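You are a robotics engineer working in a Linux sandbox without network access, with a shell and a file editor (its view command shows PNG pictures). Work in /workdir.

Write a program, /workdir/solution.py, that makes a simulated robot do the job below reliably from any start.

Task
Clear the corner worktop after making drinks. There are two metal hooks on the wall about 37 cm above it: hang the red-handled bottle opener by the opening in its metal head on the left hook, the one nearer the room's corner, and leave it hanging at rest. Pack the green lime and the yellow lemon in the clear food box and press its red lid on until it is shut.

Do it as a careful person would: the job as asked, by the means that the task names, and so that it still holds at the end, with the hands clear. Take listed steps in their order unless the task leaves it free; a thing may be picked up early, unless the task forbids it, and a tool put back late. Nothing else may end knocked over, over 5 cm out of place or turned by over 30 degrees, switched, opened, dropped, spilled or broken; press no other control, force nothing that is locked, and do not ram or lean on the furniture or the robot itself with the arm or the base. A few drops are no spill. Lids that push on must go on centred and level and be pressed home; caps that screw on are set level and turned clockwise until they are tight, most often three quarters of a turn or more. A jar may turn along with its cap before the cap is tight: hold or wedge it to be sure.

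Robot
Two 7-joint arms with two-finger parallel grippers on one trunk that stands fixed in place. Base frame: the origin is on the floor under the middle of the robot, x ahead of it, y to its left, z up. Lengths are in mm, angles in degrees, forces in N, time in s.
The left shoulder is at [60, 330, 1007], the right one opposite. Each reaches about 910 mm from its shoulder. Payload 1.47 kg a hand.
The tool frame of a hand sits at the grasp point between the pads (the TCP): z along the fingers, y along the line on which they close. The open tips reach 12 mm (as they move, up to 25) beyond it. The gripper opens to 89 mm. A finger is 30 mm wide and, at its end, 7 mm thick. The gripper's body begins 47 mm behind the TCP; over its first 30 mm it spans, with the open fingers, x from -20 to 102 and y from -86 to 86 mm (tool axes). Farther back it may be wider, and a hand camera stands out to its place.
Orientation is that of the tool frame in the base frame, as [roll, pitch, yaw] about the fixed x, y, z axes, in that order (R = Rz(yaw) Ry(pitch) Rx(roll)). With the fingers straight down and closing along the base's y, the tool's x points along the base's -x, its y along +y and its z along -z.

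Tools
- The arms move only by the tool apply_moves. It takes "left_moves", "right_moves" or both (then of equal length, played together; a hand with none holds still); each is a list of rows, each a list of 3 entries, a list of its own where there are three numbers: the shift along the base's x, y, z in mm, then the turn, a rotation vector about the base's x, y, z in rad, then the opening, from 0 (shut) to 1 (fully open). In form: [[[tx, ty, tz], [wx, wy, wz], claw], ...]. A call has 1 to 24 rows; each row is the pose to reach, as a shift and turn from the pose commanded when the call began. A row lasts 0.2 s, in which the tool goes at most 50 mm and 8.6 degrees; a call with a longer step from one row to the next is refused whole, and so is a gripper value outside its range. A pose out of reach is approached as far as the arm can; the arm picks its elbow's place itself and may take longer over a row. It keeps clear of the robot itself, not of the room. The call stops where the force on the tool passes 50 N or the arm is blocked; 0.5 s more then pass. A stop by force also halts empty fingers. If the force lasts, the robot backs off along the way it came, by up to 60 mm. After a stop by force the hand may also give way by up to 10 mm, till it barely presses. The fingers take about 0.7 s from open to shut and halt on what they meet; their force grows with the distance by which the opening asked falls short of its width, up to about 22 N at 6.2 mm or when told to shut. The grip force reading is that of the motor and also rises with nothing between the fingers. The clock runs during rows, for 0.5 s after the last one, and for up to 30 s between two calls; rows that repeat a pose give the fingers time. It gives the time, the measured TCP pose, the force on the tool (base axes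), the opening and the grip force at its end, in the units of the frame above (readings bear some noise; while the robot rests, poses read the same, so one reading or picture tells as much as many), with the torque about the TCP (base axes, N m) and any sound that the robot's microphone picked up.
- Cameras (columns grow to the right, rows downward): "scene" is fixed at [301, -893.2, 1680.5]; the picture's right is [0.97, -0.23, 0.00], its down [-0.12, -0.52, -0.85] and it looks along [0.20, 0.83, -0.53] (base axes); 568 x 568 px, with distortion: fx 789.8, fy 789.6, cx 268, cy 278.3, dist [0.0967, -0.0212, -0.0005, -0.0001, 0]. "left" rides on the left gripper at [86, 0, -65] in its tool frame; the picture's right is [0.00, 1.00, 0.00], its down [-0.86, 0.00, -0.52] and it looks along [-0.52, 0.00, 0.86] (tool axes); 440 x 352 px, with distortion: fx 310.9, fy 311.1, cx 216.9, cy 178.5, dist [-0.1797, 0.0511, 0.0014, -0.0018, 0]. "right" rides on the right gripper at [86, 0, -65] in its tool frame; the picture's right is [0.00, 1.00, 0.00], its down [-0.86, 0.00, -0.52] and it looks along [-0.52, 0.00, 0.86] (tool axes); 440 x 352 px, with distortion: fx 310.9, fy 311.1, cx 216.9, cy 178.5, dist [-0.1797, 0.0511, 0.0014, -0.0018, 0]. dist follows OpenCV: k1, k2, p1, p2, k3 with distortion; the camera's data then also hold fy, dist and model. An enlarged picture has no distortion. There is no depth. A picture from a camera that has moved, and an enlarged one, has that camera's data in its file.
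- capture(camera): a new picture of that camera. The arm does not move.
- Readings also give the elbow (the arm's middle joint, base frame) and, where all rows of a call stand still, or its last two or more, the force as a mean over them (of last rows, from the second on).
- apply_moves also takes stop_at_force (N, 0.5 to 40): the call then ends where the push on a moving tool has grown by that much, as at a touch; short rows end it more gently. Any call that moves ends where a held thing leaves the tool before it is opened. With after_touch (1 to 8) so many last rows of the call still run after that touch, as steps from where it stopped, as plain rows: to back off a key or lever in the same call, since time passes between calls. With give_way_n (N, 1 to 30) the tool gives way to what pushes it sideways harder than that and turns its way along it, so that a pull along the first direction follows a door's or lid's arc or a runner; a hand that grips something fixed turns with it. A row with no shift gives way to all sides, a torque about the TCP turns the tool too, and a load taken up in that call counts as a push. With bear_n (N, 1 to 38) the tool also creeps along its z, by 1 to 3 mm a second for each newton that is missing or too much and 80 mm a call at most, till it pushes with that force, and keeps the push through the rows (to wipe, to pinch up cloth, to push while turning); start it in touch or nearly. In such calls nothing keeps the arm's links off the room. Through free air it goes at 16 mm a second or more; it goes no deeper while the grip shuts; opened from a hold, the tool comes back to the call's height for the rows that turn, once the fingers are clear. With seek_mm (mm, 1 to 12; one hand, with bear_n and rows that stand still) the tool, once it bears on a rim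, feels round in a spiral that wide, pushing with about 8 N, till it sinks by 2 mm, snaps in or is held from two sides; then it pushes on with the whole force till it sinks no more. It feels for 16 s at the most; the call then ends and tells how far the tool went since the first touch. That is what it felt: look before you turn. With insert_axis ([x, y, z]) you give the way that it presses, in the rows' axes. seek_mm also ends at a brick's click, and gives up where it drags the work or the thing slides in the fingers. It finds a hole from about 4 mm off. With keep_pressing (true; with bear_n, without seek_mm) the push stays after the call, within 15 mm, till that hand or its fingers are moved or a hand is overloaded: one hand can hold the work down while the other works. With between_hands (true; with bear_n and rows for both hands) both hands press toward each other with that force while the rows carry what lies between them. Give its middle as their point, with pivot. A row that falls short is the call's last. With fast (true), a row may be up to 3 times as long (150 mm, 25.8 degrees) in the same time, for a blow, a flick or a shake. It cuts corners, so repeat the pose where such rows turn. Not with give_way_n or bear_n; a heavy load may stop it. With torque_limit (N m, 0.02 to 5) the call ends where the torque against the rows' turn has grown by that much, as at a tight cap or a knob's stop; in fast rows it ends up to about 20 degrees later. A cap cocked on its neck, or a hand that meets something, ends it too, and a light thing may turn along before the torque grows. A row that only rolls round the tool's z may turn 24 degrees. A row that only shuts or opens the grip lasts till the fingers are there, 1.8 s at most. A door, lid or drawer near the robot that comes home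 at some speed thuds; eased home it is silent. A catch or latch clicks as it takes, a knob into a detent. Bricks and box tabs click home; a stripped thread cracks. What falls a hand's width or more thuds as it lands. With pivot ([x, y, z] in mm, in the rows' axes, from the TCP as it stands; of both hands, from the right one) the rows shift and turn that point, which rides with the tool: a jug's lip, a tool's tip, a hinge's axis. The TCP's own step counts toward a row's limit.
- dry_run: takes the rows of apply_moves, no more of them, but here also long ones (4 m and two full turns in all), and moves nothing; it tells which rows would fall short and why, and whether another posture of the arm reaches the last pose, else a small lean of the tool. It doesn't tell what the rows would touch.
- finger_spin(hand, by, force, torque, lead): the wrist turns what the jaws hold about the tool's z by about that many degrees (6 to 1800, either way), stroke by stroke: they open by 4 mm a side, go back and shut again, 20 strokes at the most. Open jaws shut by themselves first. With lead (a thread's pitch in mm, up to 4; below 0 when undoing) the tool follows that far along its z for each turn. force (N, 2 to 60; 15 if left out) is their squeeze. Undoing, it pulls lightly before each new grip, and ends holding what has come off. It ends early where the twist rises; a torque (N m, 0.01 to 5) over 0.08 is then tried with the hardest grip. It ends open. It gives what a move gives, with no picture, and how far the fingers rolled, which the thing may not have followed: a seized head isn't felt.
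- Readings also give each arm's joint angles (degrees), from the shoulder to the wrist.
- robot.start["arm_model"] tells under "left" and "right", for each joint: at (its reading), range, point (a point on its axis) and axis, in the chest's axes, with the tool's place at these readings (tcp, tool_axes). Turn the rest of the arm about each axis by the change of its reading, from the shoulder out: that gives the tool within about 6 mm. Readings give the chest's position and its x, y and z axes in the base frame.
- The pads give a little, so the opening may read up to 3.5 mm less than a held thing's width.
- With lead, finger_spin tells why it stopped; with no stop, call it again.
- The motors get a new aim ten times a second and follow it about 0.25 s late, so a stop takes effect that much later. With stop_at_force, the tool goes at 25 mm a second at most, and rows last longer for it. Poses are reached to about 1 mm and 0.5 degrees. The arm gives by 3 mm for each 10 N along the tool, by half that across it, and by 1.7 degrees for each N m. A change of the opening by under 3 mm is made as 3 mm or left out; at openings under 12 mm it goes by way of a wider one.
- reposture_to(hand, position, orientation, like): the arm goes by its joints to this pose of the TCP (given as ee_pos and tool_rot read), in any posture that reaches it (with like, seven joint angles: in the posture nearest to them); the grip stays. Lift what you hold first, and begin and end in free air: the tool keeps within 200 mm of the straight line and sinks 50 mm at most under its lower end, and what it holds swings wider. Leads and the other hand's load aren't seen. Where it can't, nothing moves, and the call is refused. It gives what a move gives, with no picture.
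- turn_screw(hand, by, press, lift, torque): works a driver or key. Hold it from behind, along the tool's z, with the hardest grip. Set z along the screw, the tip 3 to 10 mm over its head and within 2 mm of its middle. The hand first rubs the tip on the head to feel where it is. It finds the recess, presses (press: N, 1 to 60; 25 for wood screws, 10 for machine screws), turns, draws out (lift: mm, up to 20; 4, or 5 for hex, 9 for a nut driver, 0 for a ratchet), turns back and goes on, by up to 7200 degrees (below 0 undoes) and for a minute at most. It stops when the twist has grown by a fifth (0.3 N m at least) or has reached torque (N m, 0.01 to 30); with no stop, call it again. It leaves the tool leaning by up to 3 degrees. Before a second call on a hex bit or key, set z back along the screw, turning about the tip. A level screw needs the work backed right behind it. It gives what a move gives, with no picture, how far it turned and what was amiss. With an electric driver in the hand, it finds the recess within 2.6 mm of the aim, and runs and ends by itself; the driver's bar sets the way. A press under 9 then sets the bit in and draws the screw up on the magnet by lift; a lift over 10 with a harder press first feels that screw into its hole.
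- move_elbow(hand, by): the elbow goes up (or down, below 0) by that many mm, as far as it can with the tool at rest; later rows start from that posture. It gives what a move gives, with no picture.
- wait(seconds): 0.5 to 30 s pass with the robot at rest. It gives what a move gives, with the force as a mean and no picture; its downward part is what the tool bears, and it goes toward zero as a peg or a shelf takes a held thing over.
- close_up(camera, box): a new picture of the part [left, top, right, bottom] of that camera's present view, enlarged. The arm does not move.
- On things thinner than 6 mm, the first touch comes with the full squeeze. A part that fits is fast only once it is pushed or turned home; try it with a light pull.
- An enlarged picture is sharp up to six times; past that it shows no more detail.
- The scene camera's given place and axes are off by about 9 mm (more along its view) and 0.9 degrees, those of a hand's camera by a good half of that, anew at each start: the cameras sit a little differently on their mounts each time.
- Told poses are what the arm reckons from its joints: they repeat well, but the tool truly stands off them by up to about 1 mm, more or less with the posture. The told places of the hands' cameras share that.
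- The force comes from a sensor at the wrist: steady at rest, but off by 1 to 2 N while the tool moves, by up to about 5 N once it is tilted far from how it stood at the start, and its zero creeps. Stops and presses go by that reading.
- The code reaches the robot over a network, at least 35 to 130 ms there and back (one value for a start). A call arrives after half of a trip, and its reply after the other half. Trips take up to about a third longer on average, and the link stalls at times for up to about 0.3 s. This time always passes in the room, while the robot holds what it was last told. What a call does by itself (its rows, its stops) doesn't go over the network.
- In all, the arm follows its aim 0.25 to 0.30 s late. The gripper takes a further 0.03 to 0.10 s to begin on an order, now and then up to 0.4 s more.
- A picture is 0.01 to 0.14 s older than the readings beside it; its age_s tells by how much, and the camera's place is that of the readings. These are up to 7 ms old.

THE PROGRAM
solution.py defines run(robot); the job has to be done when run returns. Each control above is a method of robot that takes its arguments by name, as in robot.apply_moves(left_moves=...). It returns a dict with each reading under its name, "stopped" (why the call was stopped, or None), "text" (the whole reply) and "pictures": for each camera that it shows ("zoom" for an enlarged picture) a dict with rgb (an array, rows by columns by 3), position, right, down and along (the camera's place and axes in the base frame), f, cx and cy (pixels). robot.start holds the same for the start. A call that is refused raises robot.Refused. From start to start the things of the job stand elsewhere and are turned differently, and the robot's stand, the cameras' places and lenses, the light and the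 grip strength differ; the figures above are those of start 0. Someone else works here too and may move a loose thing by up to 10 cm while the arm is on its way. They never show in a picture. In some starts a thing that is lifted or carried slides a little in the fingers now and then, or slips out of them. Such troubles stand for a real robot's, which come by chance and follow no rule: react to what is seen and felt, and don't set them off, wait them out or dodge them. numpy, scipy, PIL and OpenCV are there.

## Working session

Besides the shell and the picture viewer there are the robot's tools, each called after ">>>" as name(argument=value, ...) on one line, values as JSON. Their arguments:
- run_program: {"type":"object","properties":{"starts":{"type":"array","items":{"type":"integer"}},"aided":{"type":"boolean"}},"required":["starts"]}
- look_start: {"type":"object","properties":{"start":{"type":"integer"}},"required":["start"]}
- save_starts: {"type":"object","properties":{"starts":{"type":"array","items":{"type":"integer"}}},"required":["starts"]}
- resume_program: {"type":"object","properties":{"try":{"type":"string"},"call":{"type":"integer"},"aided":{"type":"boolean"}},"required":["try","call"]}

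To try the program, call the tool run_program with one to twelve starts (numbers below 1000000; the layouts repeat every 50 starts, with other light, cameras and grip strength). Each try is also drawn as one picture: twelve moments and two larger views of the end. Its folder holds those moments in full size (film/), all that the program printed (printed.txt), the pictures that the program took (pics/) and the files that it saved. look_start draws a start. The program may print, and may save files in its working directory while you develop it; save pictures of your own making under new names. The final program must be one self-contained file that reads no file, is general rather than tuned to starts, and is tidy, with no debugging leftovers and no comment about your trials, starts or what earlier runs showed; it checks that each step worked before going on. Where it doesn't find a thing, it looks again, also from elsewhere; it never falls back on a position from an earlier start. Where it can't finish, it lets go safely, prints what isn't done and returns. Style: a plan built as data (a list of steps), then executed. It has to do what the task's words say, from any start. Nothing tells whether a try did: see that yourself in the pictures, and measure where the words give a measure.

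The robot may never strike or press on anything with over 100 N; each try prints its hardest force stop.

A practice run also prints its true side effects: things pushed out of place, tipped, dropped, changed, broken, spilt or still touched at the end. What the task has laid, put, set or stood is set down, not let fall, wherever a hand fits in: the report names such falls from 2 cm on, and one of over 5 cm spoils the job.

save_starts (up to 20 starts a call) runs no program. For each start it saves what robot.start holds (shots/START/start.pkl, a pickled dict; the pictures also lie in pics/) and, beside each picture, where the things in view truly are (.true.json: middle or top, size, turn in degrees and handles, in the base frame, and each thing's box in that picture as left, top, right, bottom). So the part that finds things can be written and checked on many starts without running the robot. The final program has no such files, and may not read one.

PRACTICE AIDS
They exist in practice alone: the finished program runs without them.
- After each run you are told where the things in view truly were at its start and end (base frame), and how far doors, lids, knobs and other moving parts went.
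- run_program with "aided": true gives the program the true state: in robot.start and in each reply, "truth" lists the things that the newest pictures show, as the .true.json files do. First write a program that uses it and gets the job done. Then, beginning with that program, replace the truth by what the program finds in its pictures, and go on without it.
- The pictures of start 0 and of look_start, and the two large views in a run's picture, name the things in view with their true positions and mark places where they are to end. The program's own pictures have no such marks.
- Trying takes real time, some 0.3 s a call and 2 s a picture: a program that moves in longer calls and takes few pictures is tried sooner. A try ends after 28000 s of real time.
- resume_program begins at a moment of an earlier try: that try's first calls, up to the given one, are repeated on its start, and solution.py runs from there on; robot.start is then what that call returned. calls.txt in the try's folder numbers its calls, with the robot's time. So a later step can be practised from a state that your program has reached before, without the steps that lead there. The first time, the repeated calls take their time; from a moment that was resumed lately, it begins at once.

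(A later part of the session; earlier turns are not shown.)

```bash
cd /workdir && ls -la . src tmp runs && cat src/00_head.py src/10_arm.py
```

```text
.:
total 60
drwxr-xr-x  8 agent agent  4096 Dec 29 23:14 .
drwxr-xr-x 22 root  root   4096 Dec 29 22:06 ..
drwxr-xr-x  2 agent agent  4096 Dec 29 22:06 pics
drwxr-xr-x 12 agent agent  4096 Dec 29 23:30 runs
drwxr-xr-x 57 agent agent  4096 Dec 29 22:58 shots
-rw-r--r--  1 agent agent 24945 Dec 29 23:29 solution.py
drwxr-xr-x  2 agent agent  4096 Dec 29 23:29 src
drwxr-xr-x  3 agent agent  4096 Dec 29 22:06 start0
drwxr-xr-x  2 agent agent  4096 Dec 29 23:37 tmp

runs:
total 48
drwxr-xr-x 12 agent agent 4096 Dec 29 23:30 .
drwxr-xr-x  8 agent agent 4096 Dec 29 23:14 ..
drwxr-xr-x  3 agent agent 4096 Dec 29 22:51 002_start1
drwxr-xr-x  4 agent agent 4096 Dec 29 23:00 005_start0
drwxr-xr-x  4 agent agent 4096 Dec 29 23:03 006_start10
drwxr-xr-x  4 agent agent 4096 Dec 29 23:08 007_start24
drwxr-xr-x  4 agent agent 4096 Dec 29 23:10 008_start13
drwxr-xr-x  4 agent agent 4096 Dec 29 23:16 009_start18
drwxr-xr-x  4 agent agent 4096 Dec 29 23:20 010_start7
drwxr-xr-x  4 agent agent 4096 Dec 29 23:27 011_start18
drwxr-xr-x  4 agent agent 4096 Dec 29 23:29 012_start7
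drwxr-xr-x  4 agent agent 4096 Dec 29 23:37 013_start7

src:
total 36
drwxr-xr-x 2 agent agent 4096 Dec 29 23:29 .
drwxr-xr-x 8 agent agent 4096 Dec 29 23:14 ..
-rw-r--r-- 1 agent agent 2856 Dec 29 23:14 00_head.py
-rw-r--r-- 1 agent agent 6758 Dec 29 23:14 10_arm.py
-rw-r--r-- 1 agent agent 1662 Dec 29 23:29 20_room.py
-rw-r--r-- 1 agent agent 6300 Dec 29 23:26 30_plan.py
-rw-r--r-- 1 agent agent 3526 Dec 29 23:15 40_drive.py

tmp:
total 1364
drwxr-xr-x 2 agent agent    4096 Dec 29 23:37 .
drwxr-xr-x 8 agent agent    4096 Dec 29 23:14 ..
-rw-r--r-- 1 agent agent    2184 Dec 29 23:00 base.py
-rw-r--r-- 1 agent agent    2691 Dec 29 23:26 dev.py
-rw-r--r-- 1 agent agent    1415 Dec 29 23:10 geo.py
-rw-r--r-- 1 agent agent    1299 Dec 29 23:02 kin.py
-rw-r--r-- 1 agent agent    4370 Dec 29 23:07 lib.py
-rw-r--r-- 1 agent agent 1320652 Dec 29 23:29 m1.png
-rwxr-xr-x 1 agent agent     181 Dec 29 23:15 mk.sh
-rw-r--r-- 1 agent agent     851 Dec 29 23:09 model.py
-rw-r--r-- 1 agent agent     762 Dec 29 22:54 mont.py
-rw-r--r-- 1 agent agent    1794 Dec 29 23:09 ov.py
-rw-r--r-- 1 agent agent    1365 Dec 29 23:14 t1.py
-rw-r--r-- 1 agent agent     843 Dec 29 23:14 t2.py
-rw-r--r-- 1 agent agent     594 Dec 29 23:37 t3.py
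-rw-r--r-- 1 agent agent    1314 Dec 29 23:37 t4.py
-rw-r--r-- 1 agent agent     351 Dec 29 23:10 v1.py
-rw-r--r-- 1 agent agent    1645 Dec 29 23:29 v2.py
"""Hang the bottle opener on the left hook, pack the lime and the lemon, and shut the food box.

Lengths are in mm. Angles are in radians unless a name or a comment says degrees.
"""
from dataclasses import dataclass, field

import cv2
import numpy as np
from scipy import ndimage
from scipy.optimize import least_squares
from scipy.spatial.transform import Rotation

X, Y, Z = np.eye(3)
SIDES = ("left", "right")


class Setback(Exception):
    """A step did not work out and has to be begun again."""


# ---------------------------------------------------------------- geometry

def unit(v):
    v = np.asarray(v, float)
    return v / np.linalg.norm(v, axis=-1, keepdims=True)


def turn(vector):
    return Rotation.from_rotvec(vector).as_matrix()


def turn_vector(matrix):
    return Rotation.from_matrix(matrix).as_rotvec()


def about(axis, angles):
    """Rotation matrices about the y (1) or z (2) axis, one for each angle."""
    i, j = (axis + 1) % 3, (axis + 2) % 3
    m = np.zeros(np.shape(angles) + (3, 3))
    m[..., axis, axis] = 1
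    m[..., i, i] = m[..., j, j] = np.cos(angles)
    m[..., j, i] = np.sin(angles)
    m[..., i, j] = -m[..., j, i]
    return m


def heading(angle):
    return np.array([np.cos(angle), np.sin(angle), 0.0])


def wrap(angle, period=2 * np.pi):
    return (angle + period / 2) % period - period / 2


def axes(z, x):
    """A rotation matrix with this z axis and an x axis as near to x as can be."""
    z = unit(z)
    x = unit(x - z * np.dot(x, z))
    return np.column_stack([x, np.cross(z, x), z])


@dataclass
class Pose:
    p: np.ndarray
    R: np.ndarray = field(default_factory=lambda: np.eye(3))

    def __matmul__(self, other):
        return Pose(self.p + self.R @ other.p, self.R @ other.R)

    def inverse(self):
        return Pose(-self.R.T @ self.p, self.R.T)

    def outer(self, points):
        return np.asarray(points, float) @ self.R.T + self.p

    def inner(self, points):
        return (np.asarray(points, float) - self.p) @ self.R

    def shifted(self, shift):
        return Pose(self.p + shift, self.R)

    def backed(self, distance):
        return self.shifted(-distance * self.R[:, 2])

    def toward(self, other, part):
        return Pose(self.p + part * (other.p - self.p), turn(part * turn_vector(other.R @ self.R.T)) @ self.R)

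    @property
    def yaw(self):
        return np.arctan2(self.R[1, 0], self.R[0, 0])


def level(p, yaw):
    return Pose(np.asarray(p, float), about(2, yaw))


def chain(a, b, radius, count):
    """A row of balls (x, y, z, radius) from a to b."""
    return np.column_stack([np.linspace(a, b, count), np.full(count, float(radius))])


def box_distance(points, low, high):
    d = np.maximum(np.asarray(low) - points, points - np.asarray(high))
    return np.linalg.norm(np.maximum(d, 0), axis=-1) + np.minimum(d.max(axis=-1), 0)


# ---------------------------------------------------------------- the robot's body

# Balls that cover the links of the straight right arm, from its shoulder: (joint they ride on, balls).
LINK_BALLS = [
    (0, chain((0, 0, -200), (0, 0, 0), 54, 4)),
    (1, chain((0, 72, 0), (0, 72, 70), 48, 2)),
    (1, chain((0, 45, 115), (0, 0, 160), 50, 2)),
    (2, chain((10, 0, 215), (52, 0, 293), 52, 3)),
    (3, chain((52, -80, 293), (-20, -80, 390), 45, 4)),
    (3, chain((-25, -35, 400), (-25, 0, 410), 46, 2)),
    (3, chain((-25, 0, 450), (-25, 0, 490), 46, 2)),
    (4, chain((-25, -35, 530), (-25, -68, 575), 38, 2)),
    (4, chain((-25, -66, 610), (-25, -62, 638), 41, 2)),
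    (5, chain((-25, 0, 635), (-101, 0, 625), 46, 3)),
    (5, chain((-101, 0, 665), (-101, 0, 735), 43, 3)),
]
# The gripper's body, the box on its back and the camera on its stalk, in the tool frame.
PALM_BALLS = np.vstack([
    chain((0, -30, -110), (0, 30, -110), 36, 3),
    chain((0, -36, -70), (0, 36, -70), 25, 4),
    chain((-50, 0, -125), (-50, 0, -95), 26, 2),
    chain((50, 0, -125), (70, 0, -92), 12, 3),
    [(88, 0, -68, 24)],
])
FULL_OPENING = 88.8
CAMERA_MOUNT = Pose(np.array([86.0, 0, -65]), axes([-0.518, 0, 0.855], Y))


def tip_reach(opening):
    """How far the finger tips stand beyond the tool's centre point at this opening."""
    return 25 - 13 * (opening / FULL_OPENING) ** 2


def hand_balls(opening):
    tip, balls = tip_reach(opening), [PALM_BALLS]
    for s in (-1, 1):
        y = s * opening / 2
        balls += [chain((-11, y + 4 * s, tip - 4), (11, y + 4 * s, tip - 4), 4.5, 3),
                  chain((-9, y + 5 * s, tip - 20), (9, y + 5 * s, tip - 20), 7, 2),
                  chain((0, y + 12 * s, tip - 40), (0, y + 22 * s, tip - 65), 18, 2)]
    return np.vstack(balls)


class Kinematics:
    """One arm: joints about z and y by turns, with offsets at the elbow and the wrist."""

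    def __init__(self, start, side):
        model = start["arm_model"][side]
        points, spins, tcp = np.array(model["point"]), unit(model["axis"]), np.array(model["tcp"])
        for i, angle in enumerate(np.radians(model["at"])):
            back = turn(-angle * spins[i])
            tcp = points[i] + back @ (tcp - points[i])
            points[i + 1:] = points[i] + (points[i + 1:] - points[i]) @ back.T
            spins[i + 1:] = spins[i + 1:] @ back.T
        self.signs = np.sign(spins.sum(axis=1))
        self.shoulder = points[0] + start["chest position"]
        self.points = (np.vstack([points, tcp]) - points[0]) * [1, 0, 1]
        self.tool_axes = np.diag([-1.0, -1, 1])
        self.low, self.high = np.radians(model["range"]).T
        mirror = [1, 1 if side == "right" else -1, 1, 1]
        self.ball_link = np.concatenate([[link] * len(balls) for link, balls in LINK_BALLS])
        self.balls = np.vstack([balls for _, balls in LINK_BALLS]) * mirror

    def frames(self, q):
        """For postures (n, 7): each link's turn (n, 7, 3, 3) and each joint's place with the tool's (n, 8, 3)."""
        turns, places = np.empty((len(q), 7, 3, 3)), np.empty((len(q), 8, 3))
        places[:, 0], R = self.shoulder, np.eye(3)
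        for i in range(7):
            R = turns[:, i] = R @ about(2 - i % 2, self.signs[i] * q[:, i])
            places[:, i + 1] = places[:, i] + R @ (self.points[i + 1] - self.points[i])
        return turns, places

    def pose(self, q):
        turns, places = self.frames(q[None])
        return Pose(places[0, 7], turns[0, 6] @ self.tool_axes)

    def body(self, q, tool_balls):
        """Centres (n, balls, 3) and radii of the links' balls followed by the tool's."""
        turns, places = self.frames(q)
        k = self.ball_link
        links = places[:, k] + np.einsum("nkij,kj->nki", turns[:, k], self.balls[:, :3] - self.points[k])
        tool = places[:, 7:] + (tool_balls[:, :3] @ self.tool_axes) @ turns[:, 6].transpose(0, 2, 1)
        return np.concatenate([links, tool], axis=1), np.concatenate([self.balls[:, 3], tool_balls[:, 3]])

    def jacobian(self, q):
        """The Jacobian with lengths in units of 300 mm, and the tool's places and axes."""
        turns, places = self.frames(q)
        spins = np.stack([turns[:, i, :, 2 - i % 2] * self.signs[i] for i in range(7)], axis=1)
        sweep = np.cross(spins, places[:, 7:] - places[:, :7]) / 300
        return np.concatenate([sweep, spins], axis=2).transpose(0, 2, 1), places[:, 7], turns[:, 6] @ self.tool_axes

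    def agility(self, q):
        """How far postures are from a singular one."""
        return np.linalg.svd(self.jacobian(q)[0], compute_uv=False)[:, -1]

    def slack(self, q):
        return np.minimum(q - self.low, self.high - q).min(axis=-1)

    def track(self, q, goal):
        """The nearest postures that reach the goal, and which of them do."""
        for _ in range(4):
            J, p, R = self.jacobian(q)
            error = np.hstack([(goal.p - p) / 300, turn_vector(goal.R @ R.transpose(0, 2, 1))])
            Jt = J.transpose(0, 2, 1)
            q = q + (Jt @ np.linalg.solve(J @ Jt + 1e-4 * np.eye(6), error[..., None]))[..., 0]
        return q, np.linalg.norm(error, axis=1) < 0.005

    def postures(self, goal):
        """Postures that reach the goal, found in closed form for a sweep of the last joint."""
        upper, fore = self.points[3], self.points[4] - self.points[3]
        t7 = np.radians(np.arange(-170, 171, 2.0))
        R6 = goal.R @ self.tool_axes @ about(2, -t7)
        wrist = goal.p - self.shoulder - R6 @ (self.points[7] - self.points[5])
        span = ((wrist ** 2).sum(axis=1) - upper @ upper - fore @ fore) / (2 * np.sqrt(upper @ upper * (fore @ fore)))
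        t4 = np.arctan2(upper[0], upper[2]) - np.arctan2(fore[0], fore[2]) + np.arccos(np.clip(span, -1, 1))
        w4, w6 = about(1, -t4) @ upper + fore, np.einsum("nji,nj->ni", R6, wrist)
        lean = w4[:, 2] / np.hypot(w6[:, 0], w6[:, 2])
        ok = (np.abs(span) < 1) & (np.abs(lean) < 1)
        t4, t7, R6, wrist, w4, w6, lean = (a[ok] for a in (t4, t7, R6, wrist, w4, w6, lean))
        found = []
        for elbow in (-1, 1):
            t6 = elbow * np.arccos(lean) - np.arctan2(w6[:, 0], w6[:, 2])
            R5 = R6 @ about(1, -t6)
            w5 = np.einsum("nji,nj->ni", R5, wrist)
            t5 = np.arctan2(0, w4[:, 0]) - np.arctan2(w5[:, 1], w5[:, 0])
            R3 = R5 @ about(2, -t5) @ about(1, -t4)
            for s in (-1, 1):
                t1, t3 = np.arctan2(s * R3[:, 1, 2], s * R3[:, 0, 2]), np.arctan2(s * R3[:, 2, 1], -s * R3[:, 2, 0])
                found.append(np.column_stack([t1, s * np.arccos(np.clip(R3[:, 2, 2], -1, 1)), t3, t4, t5, t6, t7]))
        q = wrap(np.vstack(found) * self.signs)
        return q[self.slack(q) > np.radians(6)]
```

```bash
cd /workdir && cat src/20_room.py src/30_plan.py src/40_drive.py
```

```text
# ---------------------------------------------------------------- the kitchen

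# The room's frame has its origin on the worktop in the corner, x into the back wall, y into the side wall.
WORKTOP_HEIGHT = 800.0
WORKTOP_DEPTH = 532.0
UPSTAND_HEIGHT = 30.0
FAR = 3000.0
FURNITURE = [
    ((-WORKTOP_DEPTH, -FAR, -FAR), (FAR, FAR, 0)),          # worktop
    ((0, -FAR, -FAR), (FAR, FAR, FAR)),                     # back wall
    ((-560, 0, -FAR), (FAR, FAR, FAR)),                     # side wall
    ((-16, -FAR, 0), (FAR, FAR, UPSTAND_HEIGHT)),           # upstands
    ((-WORKTOP_DEPTH, -16, 0), (FAR, FAR, UPSTAND_HEIGHT)),
    ((-645, -8, -FAR), (-545, FAR, FAR)),                  # door frame
    ((-FAR, 70, -FAR), (-600, FAR, FAR)),                   # sliding door
    ((-500, -20, 385), (-365, FAR, 490)),                   # light switch
    ((-14, -625, 70), (FAR, -440, 165)),                    # sockets
    ((-375, -FAR, 748), (FAR, FAR, FAR)),                   # wall cupboards
    ((-440, -FAR, 0), (FAR, -770, 70)),                     # hob
]
HOOD_SIDE = -672.0
HOOD_FACE = (np.array([-60.0, 0, 250]), unit([-0.86, 0, -0.51]))
ROBOT_STAND = [((-250, -480, 0), (215, 480, 745)), ((-160, -50, 0), (-70, 50, 2000)), ((-160, -130, 1520), (0, 130, 2000))]


def furniture_distance(points):
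    """Distance from points in the room's frame to the nearest fixed thing."""
    hood = np.maximum.reduce([points[..., 1] - HOOD_SIDE, (points - HOOD_FACE[0]) @ HOOD_FACE[1],
                              HOOD_FACE[0][2] - points[..., 2], -375 - points[..., 0]])
    return np.minimum.reduce([hood] + [box_distance(points, *box) for box in FURNITURE])


# ---------------------------------------------------------------- motion planning

LINK_MARGIN = 8.0


class Space:
    """The free space of one arm, with a given opening and load, among given obstacles."""

    def __init__(self, kin, room, blocks, other_arm, opening, load=None):
        self.kin, self.room, self.blocks, self.other_arm = kin, room, blocks, other_arm
        self.tool = hand_balls(opening) if load is None else np.vstack([hand_balls(opening), load])
        links = kin.ball_link
        self.margin = np.concatenate([np.where(links > 0, LINK_MARGIN, -50), np.zeros(len(self.tool))])
        rank = np.concatenate([links, np.full(len(self.tool), 7)])
        self.pairs = np.nonzero(rank[:, None] - rank[None] >= 3)
        self.moving = rank >= 2

    def obstacle_distance(self, points):
        d = furniture_distance(self.room.inner(points))
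        for pose, half in self.blocks:
            d = np.minimum(d, box_distance(pose.inner(points), -half, half))
        return d

    def tool_clearance(self, pose):
        return (self.obstacle_distance(pose.outer(self.tool[:, :3])) - self.tool[:, 3]).min()

    def clearances(self, q):
        """For postures (n, 7): the room left round the links, and round the tool."""
        centres, radii = self.kin.body(q, self.tool)
        d = self.obstacle_distance(centres) - radii - self.margin
        c, r = centres[:, self.moving], radii[self.moving]
        stand = np.minimum.reduce([box_distance(c, *box) for box in ROBOT_STAND]) - r
        o = self.other_arm[:, :3]
        square = (c ** 2).sum(axis=2)[..., None] + (o ** 2).sum(axis=1) - 2 * c @ o.T
        other = (np.sqrt(np.maximum(square, 0)) - self.other_arm[:, 3]).min(axis=2) - r - 20
        i, j = self.pairs
        own = np.linalg.norm(centres[:, i] - centres[:, j], axis=2) - radii[i] - radii[j]
        n = len(self.kin.balls)
        body = np.minimum.reduce([d[:, :n].min(axis=1), stand.min(axis=1), other.min(axis=1), own.min(axis=1) - 8])
        return body, d[:, n:].min(axis=1)

    def clearance(self, q):
        return np.minimum(*self.clearances(q))

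    def follow(self, q, poses):
        """Carry postures straight through the poses: where they end, the links' least room, the least agility."""
        room, agility = self.clearances(q)[0], self.kin.agility(q)
        for a, b in zip(poses, poses[1:]):
            steps = int(max(np.linalg.norm(b.p - a.p) / 30, np.linalg.norm(turn_vector(b.R @ a.R.T)) / 0.15)) + 1
            for k in range(1, steps + 1):
                q, reached = self.kin.track(q, a.toward(b, k / steps))
                usable = reached & (self.kin.slack(q) > np.radians(5))
                room = np.minimum(room, np.where(usable, self.clearances(q)[0], -FAR))
                agility = np.minimum(agility, self.kin.agility(q))
        return q, room, agility

    def best_posture(self, poses, near):
        """The best posture at the first pose from which the others follow in straight lines: (cost, posture)."""
        q = self.kin.postures(poses[-1])
        if len(q):
            q = q[self.clearances(q)[0] > 0]
        if not len(q):
            return np.inf, None
        q = q[np.argsort(self.posture_cost(q, self.clearances(q)[0], self.kin.agility(q), near))[:24]]
        q, room, agility = self.follow(q, poses[::-1])
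        cost = np.where((room > 0) & (agility > 0.035), self.posture_cost(q, room, agility, near), np.inf)
        return cost.min(), q[cost.argmin()]

    def posture_cost(self, q, room, agility, near):
        return (3 * np.maximum(1 - room / 45, 0) ** 2 + 3 * np.maximum(1 - agility / 0.2, 0) ** 2
                + np.maximum(1 - self.kin.slack(q) / 0.45, 0) ** 2
                + 0.12 * np.abs(q - near) @ [1, 1, 1, 1, 1, 1, 0.5] + 0.3 * np.maximum(np.abs(q[:, 2]) - 1, 0)
                + 0.3 * np.maximum(np.abs(q[:, 4]) - 1.5, 0))

    def route(self, start, goal, rng):
        """A list of postures from start to goal with free straight joint moves between them, or None."""
        ends = np.array([start, goal])
        end_room = self.clearance(ends)
        for margin, tries in ((30, 150), (15, 400), (5, 800)):
            def free(a, b):
                q = np.linspace(a, b, int(np.abs(b - a).max() / 0.035) + 2)
                away = np.linalg.norm(q[:, None] - ends, axis=2)
                need = np.minimum(margin, (end_room - 1.5 + 25 * away).min(axis=1))
                return all((self.clearance(q[part]) >= need[part]).all() for part in (np.s_[::-5], np.s_[:]))

            path = [start, goal] if free(start, goal) else self.grow_trees(start, goal, free, tries, rng)
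            if path:
                return self.straighten(path, free, rng)
        return None

    def grow_trees(self, start, goal, free, tries, rng):
        trees = [[[start]], [[goal]]]

        def reach(tree, target, limit):
            branch = min(tree, key=lambda nodes: np.linalg.norm(nodes[-1] - target))
            gap = target - branch[-1]
            node = branch[-1] + gap * min(1, limit / max(np.linalg.norm(gap), 1e-9))
            if free(branch[-1], node):
                tree.append(branch + [node])
                return tree[-1]

        for k in range(tries):
            sample = start + rng.random() * (goal - start) + rng.normal(size=7) * rng.uniform(0.1, 0.9)
            grown = reach(trees[k % 2], np.clip(sample, self.kin.low + 0.1, self.kin.high - 0.1), 0.6)
            joined = grown and reach(trees[1 - k % 2], grown[-1], np.inf)
            if joined:
                path = grown + joined[-2::-1]
                return path[::-1] if k % 2 else path
            if grown:
                reach(trees[1 - k % 2], grown[-1], 0.6)
        return None

    @staticmethod
    def straighten(path, free, rng):
        for _ in range(30 if len(path) > 2 else 0):
            i, j = np.sort(rng.choice(len(path) - 1, 2, replace=False))
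            a, b = (path[k] + rng.random() * (path[k + 1] - path[k]) for k in (i, j))
            if free(a, b):
                path = path[:i + 1] + [a, b] + path[j + 1:]
        lean = [path[0]]
        while len(path) > 1:
            j = next(j for j in range(len(path) - 1, 0, -1) if j == 1 or free(path[0], path[j]))
            path = path[j:]
            lean.append(path[0])
        return lean


# ---------------------------------------------------------------- moving the arms

class Arm:
    """One arm with its hand: readings, planned joint moves and straight tool moves."""

    def __init__(self, cell, side):
        self.cell, self.side = cell, side
        self.kin = Kinematics(cell.robot.start, side)
        self.aim = self.read("width")
        self.load = None

    def read(self, name):
        return np.array(self.cell.readings[f"{self.side}_{name}"], float)

    @property
    def pose(self):
        return Pose(self.read("ee_pos"), Rotation.from_euler("xyz", self.read("tool_rot"), degrees=True).as_matrix())

    @property
    def q(self):
        return np.radians(self.read("joint angles"))

    @property
    def other(self):
        return self.cell.arms[SIDES[self.side == "left"]]

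    def balls(self, q=None):
        centres, radii = self.kin.body((self.q if q is None else q)[None], hand_balls(self.read("width")))
        return np.column_stack([centres[0], radii])

    def space(self, opening=None, load=None, ignore=()):
        return Space(self.kin, self.cell.room, self.cell.blocks(ignore), self.other.balls(),
                     self.read("width") if opening is None else opening, self.load if load is None else load)

    def rows(self, rows, **options):
        """Play rows of (shift, turn vector) with the opening last asked for."""
        claw = float(np.clip(self.aim / FULL_OPENING, 0, 1))
        moves = [[np.round(shift, 2).tolist(), np.round(spin, 5).tolist(), claw] for shift, spin in rows]
        return self.cell.call("apply_moves", **{f"{self.side}_moves": moves}, **options)

    def grip(self, opening):
        self.aim = opening
        return self.rows([(np.zeros(3), np.zeros(3))] * 3)

    def glide(self, goal, step=25.0, **options):
        """Go straight to the goal, by that many mm a row. Gives the reason if the move was stopped."""
        while True:
            shift, spin = goal.p - self.pose.p, turn_vector(goal.R @ self.pose.R.T)
            count = int(max(np.linalg.norm(shift) / step, np.linalg.norm(spin) / 0.1)) + 1
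            stopped = self.rows([(shift * k / count, spin * k / count) for k in range(1, min(count, 24) + 1)], **options)
            if stopped or count <= 24:
                return stopped

    def hop(self, q):
        goal = self.kin.pose(q)
        angles = Rotation.from_matrix(goal.R).as_euler("xyz", degrees=True)
        return self.cell.call("reposture_to", hand=self.side, position=goal.p.tolist(), orientation=angles.tolist(),
                              like=np.degrees(q).tolist())

    def travel(self, q, ignore=()):
        """Go to a posture by a planned way through free air."""
        path = self.space(ignore=ignore).route(self.q, q, self.cell.rng)
        if path is None:
            raise Setback(f"the {self.side} arm finds no free way")
        for a, b in zip(path, path[1:]):
            count = next(n for n in range(1, 20) if n == 19 or self.bow(a, b, n) < 25)
            for k in range(1, count + 1):
                stopped = self.hop(a + (b - a) * k / count)
                if stopped:
                    raise Setback(f"the {self.side} arm was stopped on its way: {stopped}")

    def bow(self, a, b, count):
        """How far the tool strays from straight lines when a joint move is cut in so many parts."""
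        places = self.kin.frames(np.linspace(a, b, 2 * count + 1))[1][:, 7]
        return np.linalg.norm(places[1::2] - (places[:-1:2] + places[2::2]) / 2, axis=1).max()
```

```bash
cd /workdir && cat tmp/dev.py tmp/mk.sh tmp/mont.py tmp/geo.py tmp/kin.py tmp/t1.py tmp/v2.py
```

```text
import pickle
np.set_printoptions(precision=1,suppress=True,linewidth=170)
class Cell:
    def __init__(s,robot,room):
        s.robot=robot; s.readings=dict(robot.start); s.room=room; s.rng=np.random.default_rng(0); s.log=[]; s.things=[]
        s.arms={x:Arm(s,x) for x in SIDES}
    def blocks(s,ignore=()): return [b for n,b in s.things if n not in ignore]
    def call(s,name,**kw):
        rep=getattr(s.robot,name)(**kw); s.readings.update(rep); s.rep=rep
        extra={k:v for k,v in rep.items() if not k.startswith(('left_','right_','chest','truth','text','pictures','stopped','taken','right joints','left joints')) and k!='t'}
        if name=='reposture_to':
            d=np.array(rep[kw['hand']+'_joint angles'])-kw['like']
            a=s.arms[kw['hand']]; cc=a.kin.body(np.radians([kw['like'],rep[kw['hand']+'_joint angles']]),hand_balls(88))[0]; e=np.linalg.norm(cc[0]-cc[1],axis=1)[9:].max()
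            if e>8: print('  hop dev %.0f'%e,np.array(kw['like']),d)
        if extra or rep['stopped']: print('  !',name,rep.get('t'),rep['stopped'],extra)
        return rep['stopped']
    def shot(s,tag,cam,box=None):
        rep=s.robot.capture(camera=cam) if box is None else s.robot.close_up(camera=cam,box=box)
        s.log.append((tag,list(rep['pictures'].values())[0],{k:v for k,v in s.readings.items() if k!='pictures'},rep.get('truth')))
        pickle.dump((s.robot.start,s.log),open('log.pkl','wb'))
def goto(arm,poses,then=(),ignore=()):
    S=arm.space(ignore=ignore); best=(np.inf,None,None)
    for P in poses:
        if S.tool_clearance(P)<3: continue
        c,q=S.best_posture([P]+[f(P) for f in then],arm.q)
        if c<best[0]: best=(c,q,P)
    if best[1] is None: print('NO POSE',poses[0].p); return None
    arm.travel(best[1],ignore); print(arm.side,'t',arm.cell.readings['t'],'cost %.2f'%best[0],arm.pose.p,np.degrees(arm.q)); return best[2]
def views(target,along,dist,rolls=range(0,360,30)):
    along=unit(along); base=axes(along,np.cross(along,Z+0.01*X))
    return [Pose(np.array(target)-along*dist,base@about(2,np.radians(r)))@CAMERA_MOUNT.inverse() for r in rolls]
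def glide(arm,P,**kw):
    pred=arm.space().follow(arm.q[None],[arm.pose,P]); st=arm.glide(P,**kw)
    print(' glide',arm.side,arm.pose.p,'F',arm.read('force'),'dq',np.degrees(arm.q-pred[0][0]) if not st else '','ag %.2f'%pred[2][0]); return st
def touch(arm,P,depth=40,force=3,ignore=()):
    if not isinstance(P,list): P=[P]
    P=goto(arm,[p.backed(20) for p in P],[lambda p:p.backed(-depth)],ignore)
    if P is None: return
    glide(arm,P.backed(-depth),step=2,stop_at_force=force); Q=arm.pose; print('  TOUCH',Q.p,'tip',Q.p+25*Q.R[:,2],arm.read('force'))
    glide(arm,P)
#!/bin/bash
# build an experiment: core + dev helpers + stdin
cd /workdir; cat src/00_head.py src/10_arm.py src/20_room.py src/30_plan.py src/40_drive.py tmp/dev.py - > solution.py
import sys, cv2, numpy as np
def mont(files, cols, out, scale=1.0, label=True):
    ims=[]
    for f in files:
        im=cv2.imread(f) if isinstance(f,str) else f
        im=cv2.resize(im,None,fx=scale,fy=scale,interpolation=cv2.INTER_AREA if scale<1 else cv2.INTER_CUBIC)
        if label and isinstance(f,str): cv2.putText(im,f[-32:],(3,12),0,0.4,(0,255,255),1)
        ims.append(im)
    h=max(i.shape[0] for i in ims); w=max(i.shape[1] for i in ims)
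    rows=(len(ims)+cols-1)//cols
    M=np.zeros((rows*h,cols*w,3),np.uint8)
    for k,i in enumerate(ims):
        M[(k//cols)*h:(k//cols)*h+i.shape[0],(k%cols)*w:(k%cols)*w+i.shape[1]]=i
    cv2.imwrite(out,M)
if __name__=='__main__':
    mont(sys.argv[4:],int(sys.argv[2]),sys.argv[1],float(sys.argv[3]))
import sys,json; sys.path.insert(0,'/workdir/tmp')
from kin import *
np.set_printoptions(precision=1,suppress=True,linewidth=150)
def truth(s):
    T={}
    for c in ['scene','left','right']:
        for t in json.load(open(f'/workdir/shots/{s}/pics/000_{c}.true.json'))['things']: T[t['name']]=t
    return T
def offset(s):
    T=truth(s)
    if 'left corner hook' in T: return np.array(T['left corner hook']['top'])-[853,158,1172]
    if 'light switch' in T: return np.array(T['light switch']['centre'])-[455,440,1236]
    return np.array(T['lid']['centre'])-[509,-130,813]
def load(s): return pickle.load(open(f'/workdir/shots/{s}/start.pkl','rb'))
def roompic(s,c):
    p=dict(load(s)['pictures'][c]); p['position']=p['position']-offset(s); return p
def ray(pic,u,v):
    K=np.array([[pic['f'],0,pic['cx']],[0,pic.get('fy',pic['f']),pic['cy']],[0,0,1]])
    x,y=cv2.undistortPoints(np.array([[[u,v]]],float),K,np.array(pic.get('dist',[0.]*5),float))[0,0]
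    d=pic['along']+x*pic['right']+y*pic['down']; return d/np.linalg.norm(d)
def hit(pic,u,v,ax,val):
    d=ray(pic,u,v); return pic['position']+d*(val-pic['position'][ax])/d[ax]
def tri(*obs):
    A=np.zeros((3,3));b=np.zeros(3)
    for pic,u,v in obs:
        d=ray(pic,u,v); M=np.eye(3)-np.outer(d,d); A+=M; b+=M@pic['position']
    X=np.linalg.solve(A,b); return X,[round(float(np.linalg.norm(np.cross(ray(p,u,v),X-p['position']))),1) for p,u,v in obs]
import numpy as np, cv2, pickle
from scipy.spatial.transform import Rotation as Rot
def rod(a,t):
    K=np.array([[0,-a[2],a[1]],[a[2],0,-a[0]],[-a[1],a[0],0]]); return np.eye(3)+np.sin(t)*K+(1-np.cos(t))*K@K
class Kin:
    def __init__(s,start,side):
        m=start['arm_model'][side]; s.at=np.array(m['at']); s.rng=np.array(m['range'])
        c=np.array(start['chest position'])
        s.P=np.array(m['point'])+c; s.A=np.array(m['axis']); s.A/=np.linalg.norm(s.A,axis=1)[:,None]
        s.tcp=np.array(m['tcp'])+c; s.T=np.array(m['tool_axes']).T
    def links(s,q):
        R=np.eye(3); t=np.zeros(3); out=[]
        for i in range(7):
            r=rod(s.A[i],np.radians(q[i]-s.at[i])); t=t+R@(s.P[i]-r@s.P[i]); R=R@r; out.append((R,t))
        return out
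    def fk(s,q):
        L=s.links(q); P=np.array([R@p+t for (R,t),p in zip(L,s.P)]); A=np.array([R@a for (R,t),a in zip(L,s.A)])
        R,t=L[-1]; return P,A,R@s.tcp+t,R@s.T
def proj(pic,X):
    X=np.atleast_2d(X)-pic['position']; z=X@pic['along']; x=X@pic['right']/z; y=X@pic['down']/z
    if 'dist' in pic:
        k1,k2,p1,p2,k3=pic['dist']; r2=x*x+y*y; g=1+k1*r2+k2*r2*r2+k3*r2**3
        x,y=x*g+2*p1*x*y+p2*(r2+2*x*x),y*g+p1*(r2+2*y*y)+2*p2*x*y
    return np.stack([pic['cx']+pic['f']*x,pic['cy']+pic.get('fy',pic['f'])*y],-1),z
import pickle,time
exec(''.join(open(f'/workdir/src/{n}.py').read() for n in ['00_head','10_arm','20_room','30_plan']))
import sys; sys.path.insert(0,'/workdir/tmp')
import geo
np.set_printoptions(precision=1,suppress=True,linewidth=150)
def trueroom(s):
    if s%50==39: 
        R=about(2,np.radians(-45)); return Pose(np.array([856.5,-491,800])+R@np.array([877-853,452-158,0]),R)
    return Pose(np.array([877,452,800.])+geo.offset(s%50))
def spaces(s):
    d=geo.load(s); K={x:Kin for x in SIDES}
if __name__=='__main__':
  for s in range(50):
    d=geo.load(s); K={x:Kinematics(d,x) for x in SIDES}; q={x:np.radians(d[x+'_joint angles']) for x in SIDES}
    out=[]
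    for x,o in (SIDES,SIDES[::-1]):
        c,r=K[o].body(q[o][None],hand_balls(88)); S=Space(K[x],trueroom(s),[],np.column_stack([c[0],r]),88)
        P=K[x].pose(q[x]); t=time.time(); Q=K[x].postures(P); t1=time.time()
        err=max(np.linalg.norm(K[x].pose(a).p-P.p) for a in Q[::7])
        cl=S.clearances(Q); t2=time.time()
        cc,rr=K[x].body(q[x][None],S.tool); dd=S.obstacle_distance(cc)[0]-rr
        out.append(f"{x} fkerr {np.linalg.norm(P.p-d[x+'_ee_pos']):.1f} n {len(Q)} cl {np.array(S.clearances(q[x][None])).ravel()} room {dd.min():.0f}@{dd.argmin()} ag {K[x].agility(q[x][None])[0]:.2f}")
    if s<8 or s in (13,16,39): print(s,*out, f'{err:.2f} {t1-t:.4f} {t2-t1:.4f}')
import sys; sys.path.insert(0,'/workdir/tmp')
from t1 import *
from kin import proj
from mont import mont
def drawballs(im,pic,B,sc,col=(0,0,255)):
    M=np.zeros(im.shape[:2],np.uint8)
    for b in B:
        c,r=b[:3],b[3]; v=c-pic['position']; d=np.linalg.norm(v); v/=d
        if d<r*1.5 or v@pic['along']<0.65: continue
        e1=unit(np.cross(v,[0.1,0.2,1])); e2=np.cross(v,e1); th=np.linspace(0,6.28,24)[:,None]
        uv,z=proj(pic,c+r*(np.cos(th)*e1+np.sin(th)*e2)); cv2.fillConvexPoly(M,((uv+.5)*sc).astype(np.int32),255)
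    cs,_=cv2.findContours(M,cv2.RETR_LIST,cv2.CHAIN_APPROX_NONE); cv2.drawContours(im,cs,-1,col,1)
def line(im,pic,a,b,sc,col=(0,255,0)):
    P=np.linspace(a,b,60); uv,z=proj(pic,P); ok=(unit(P-pic['position'])@pic['along']>0.68)
    for i in range(59):
        if ok[i] and ok[i+1]: cv2.line(im,tuple(((uv[i]+.5)*sc).astype(int).tolist()),tuple(((uv[i+1]+.5)*sc).astype(int).tolist()),col,1)
def show(run,s,tags,sc=1.4,cols=3,gamma=0.8,extra=None):
    st,LOG=pickle.load(open(f'/workdir/runs/{run}/log.pkl','rb')); ims=[]; room=trueroom(s)
    for tag,pic,rep,_ in LOG:
        if tag not in tags: continue
        im=cv2.resize(np.ascontiguousarray(pic['rgb'][...,::-1]),None,fx=sc,fy=sc); im=(255*(im/255.)**gamma).astype(np.uint8)
        for x in SIDES:
            if np.linalg.norm(pic['position']-rep[x+'_ee_pos'])<120: continue
            c,r=Kinematics(st,x).body(np.radians([rep[x+'_joint angles']]),hand_balls(rep[x+'_width'])); drawballs(im,pic,np.column_stack([c[0],r]),sc)
        if extra: extra(im,pic,room,sc)
        ims.append(im)
    mont(ims,cols,'/workdir/tmp/m1.png',1)
    return LOG
```

View /workdir/start0/pics/000_scene.png

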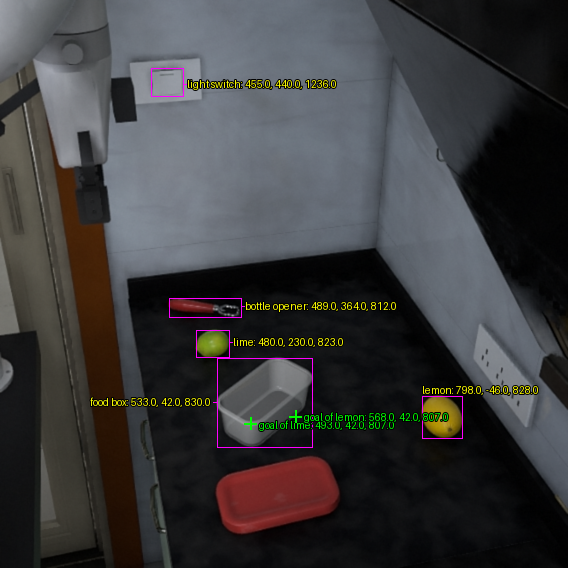

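```bash
cd /workdir && python3 tmp/mont.py tmp/m1.png 2 2 shots/0/pics/000_left.png shots/0/pics/000_right.png && cat shots/0/pics/000_left.true.json | head -c 3000; cat tmp/t4.py
```

```text
{"time_s": 0.0, "things": [{"name": "bottle opener", "centre": [489.0, 364.0, 812.0], "size": [140.0, 41.0, 23.0], "yaw": -20.0, "tilt": 0, "foot_top_z": [800.0, 823.0], "handles": [[460.0, 375.0, 811.0]], "box": [304, 127, 349, 185]}, {"name": "lime", "centre": [480.0, 230.0, 823.0], "size": [59.0, 48.0, 46.0], "yaw": 0.0, "tilt": 0, "foot_top_z": [800.0, 846.0], "box": [252, 141, 277, 172]}, {"name": "food box", "centre": [533.0, 42.0, 830.0], "size": [162.0, 90.0, 61.0], "yaw": 36.0, "tilt": 0, "foot_top_z": [800.0, 861.0], "box": [129, 145, 206, 223]}, {"name": "lemon", "centre": [798.0, -46.0, 828.0], "size": [84.0, 58.0, 57.0], "yaw": -97.0, "tilt": 0, "foot_top_z": [800.0, 857.0], "box": [127, 259, 162, 282]}, {"name": "light switch", "centre": [455.0, 440.0, 1236.0], "moves": "turns", "axis": [1.0, 0.0, 0.0], "pivot": [455.0, 442.0, 1236.0], "now": 6.0, "shut_open": [-6.0, 6.0]}]}from t1 import *
np.set_printoptions(precision=0,suppress=True,linewidth=190)
D=pickle.load(open('../runs/013_start7/hops.pkl','rb')); K=Kinematics(geo.load(7),'right')
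def sw(q):
    P=K.frames(q[None])[1][0]-K.shoulder; w=unit(P[4]); e=P[3]-w*(P[3]@w); u=unit(Z-w*w[2]); return np.degrees(np.arctan2(np.cross(u,e)@w,u@e)),P[3],P[4],P[7]
rows=[]
for q0,q,g,t,st in D:
    if g is not None and st: continue
    e=999 if g is None else np.linalg.norm(np.diff(K.body(np.array([q,g]),hand_balls(88))[0],axis=0)[0],axis=1)[9:].max()
    rows.append((e,q,g))
for q,g in (([63.9,60.9,-73.2,111.3,-51.4,142.7,-71.3],[18.8,30.4,-16.1,101,-38.5,174.3,-20.4]),):
    m=np.array([-1,1,-1,1,-1,1,-1])*-1*np.array([1,-1,1,-1,1,-1,1]); rows.append((208,np.radians(q),np.radians(g)))
rows.append((90,np.radians([-37.2,56.2,-142.2,74,76.5,128,-40]),np.radians([-18.3,42.9,-130.2,75.9,54.4,110.8,-32.8])))
for q in ([-12.4,62.6,-69.4,74.7,-35.9,145.4,32.4],[-56.9,68.1,-68.2,53.5,-63.8,144.7,31.7],[36.9,-56.7,-37.4,74,-76.8,128.2,40]): rows.append((5,np.radians(q),np.radians(q)))
for e,q,g in sorted(rows,key=lambda r:-abs(sw(r[1])[0])):
    s=sw(q)
    if (abs(s[0])>62 and K.agility(q[None])[0]>0.05) or e>35: print('%3.0f'%e,np.degrees(q),'sw %.0f'%s[0],'-> %.0f'%sw(g)[0] if g is not None else '','E',s[1],'W',s[2],'T',s[3])
```

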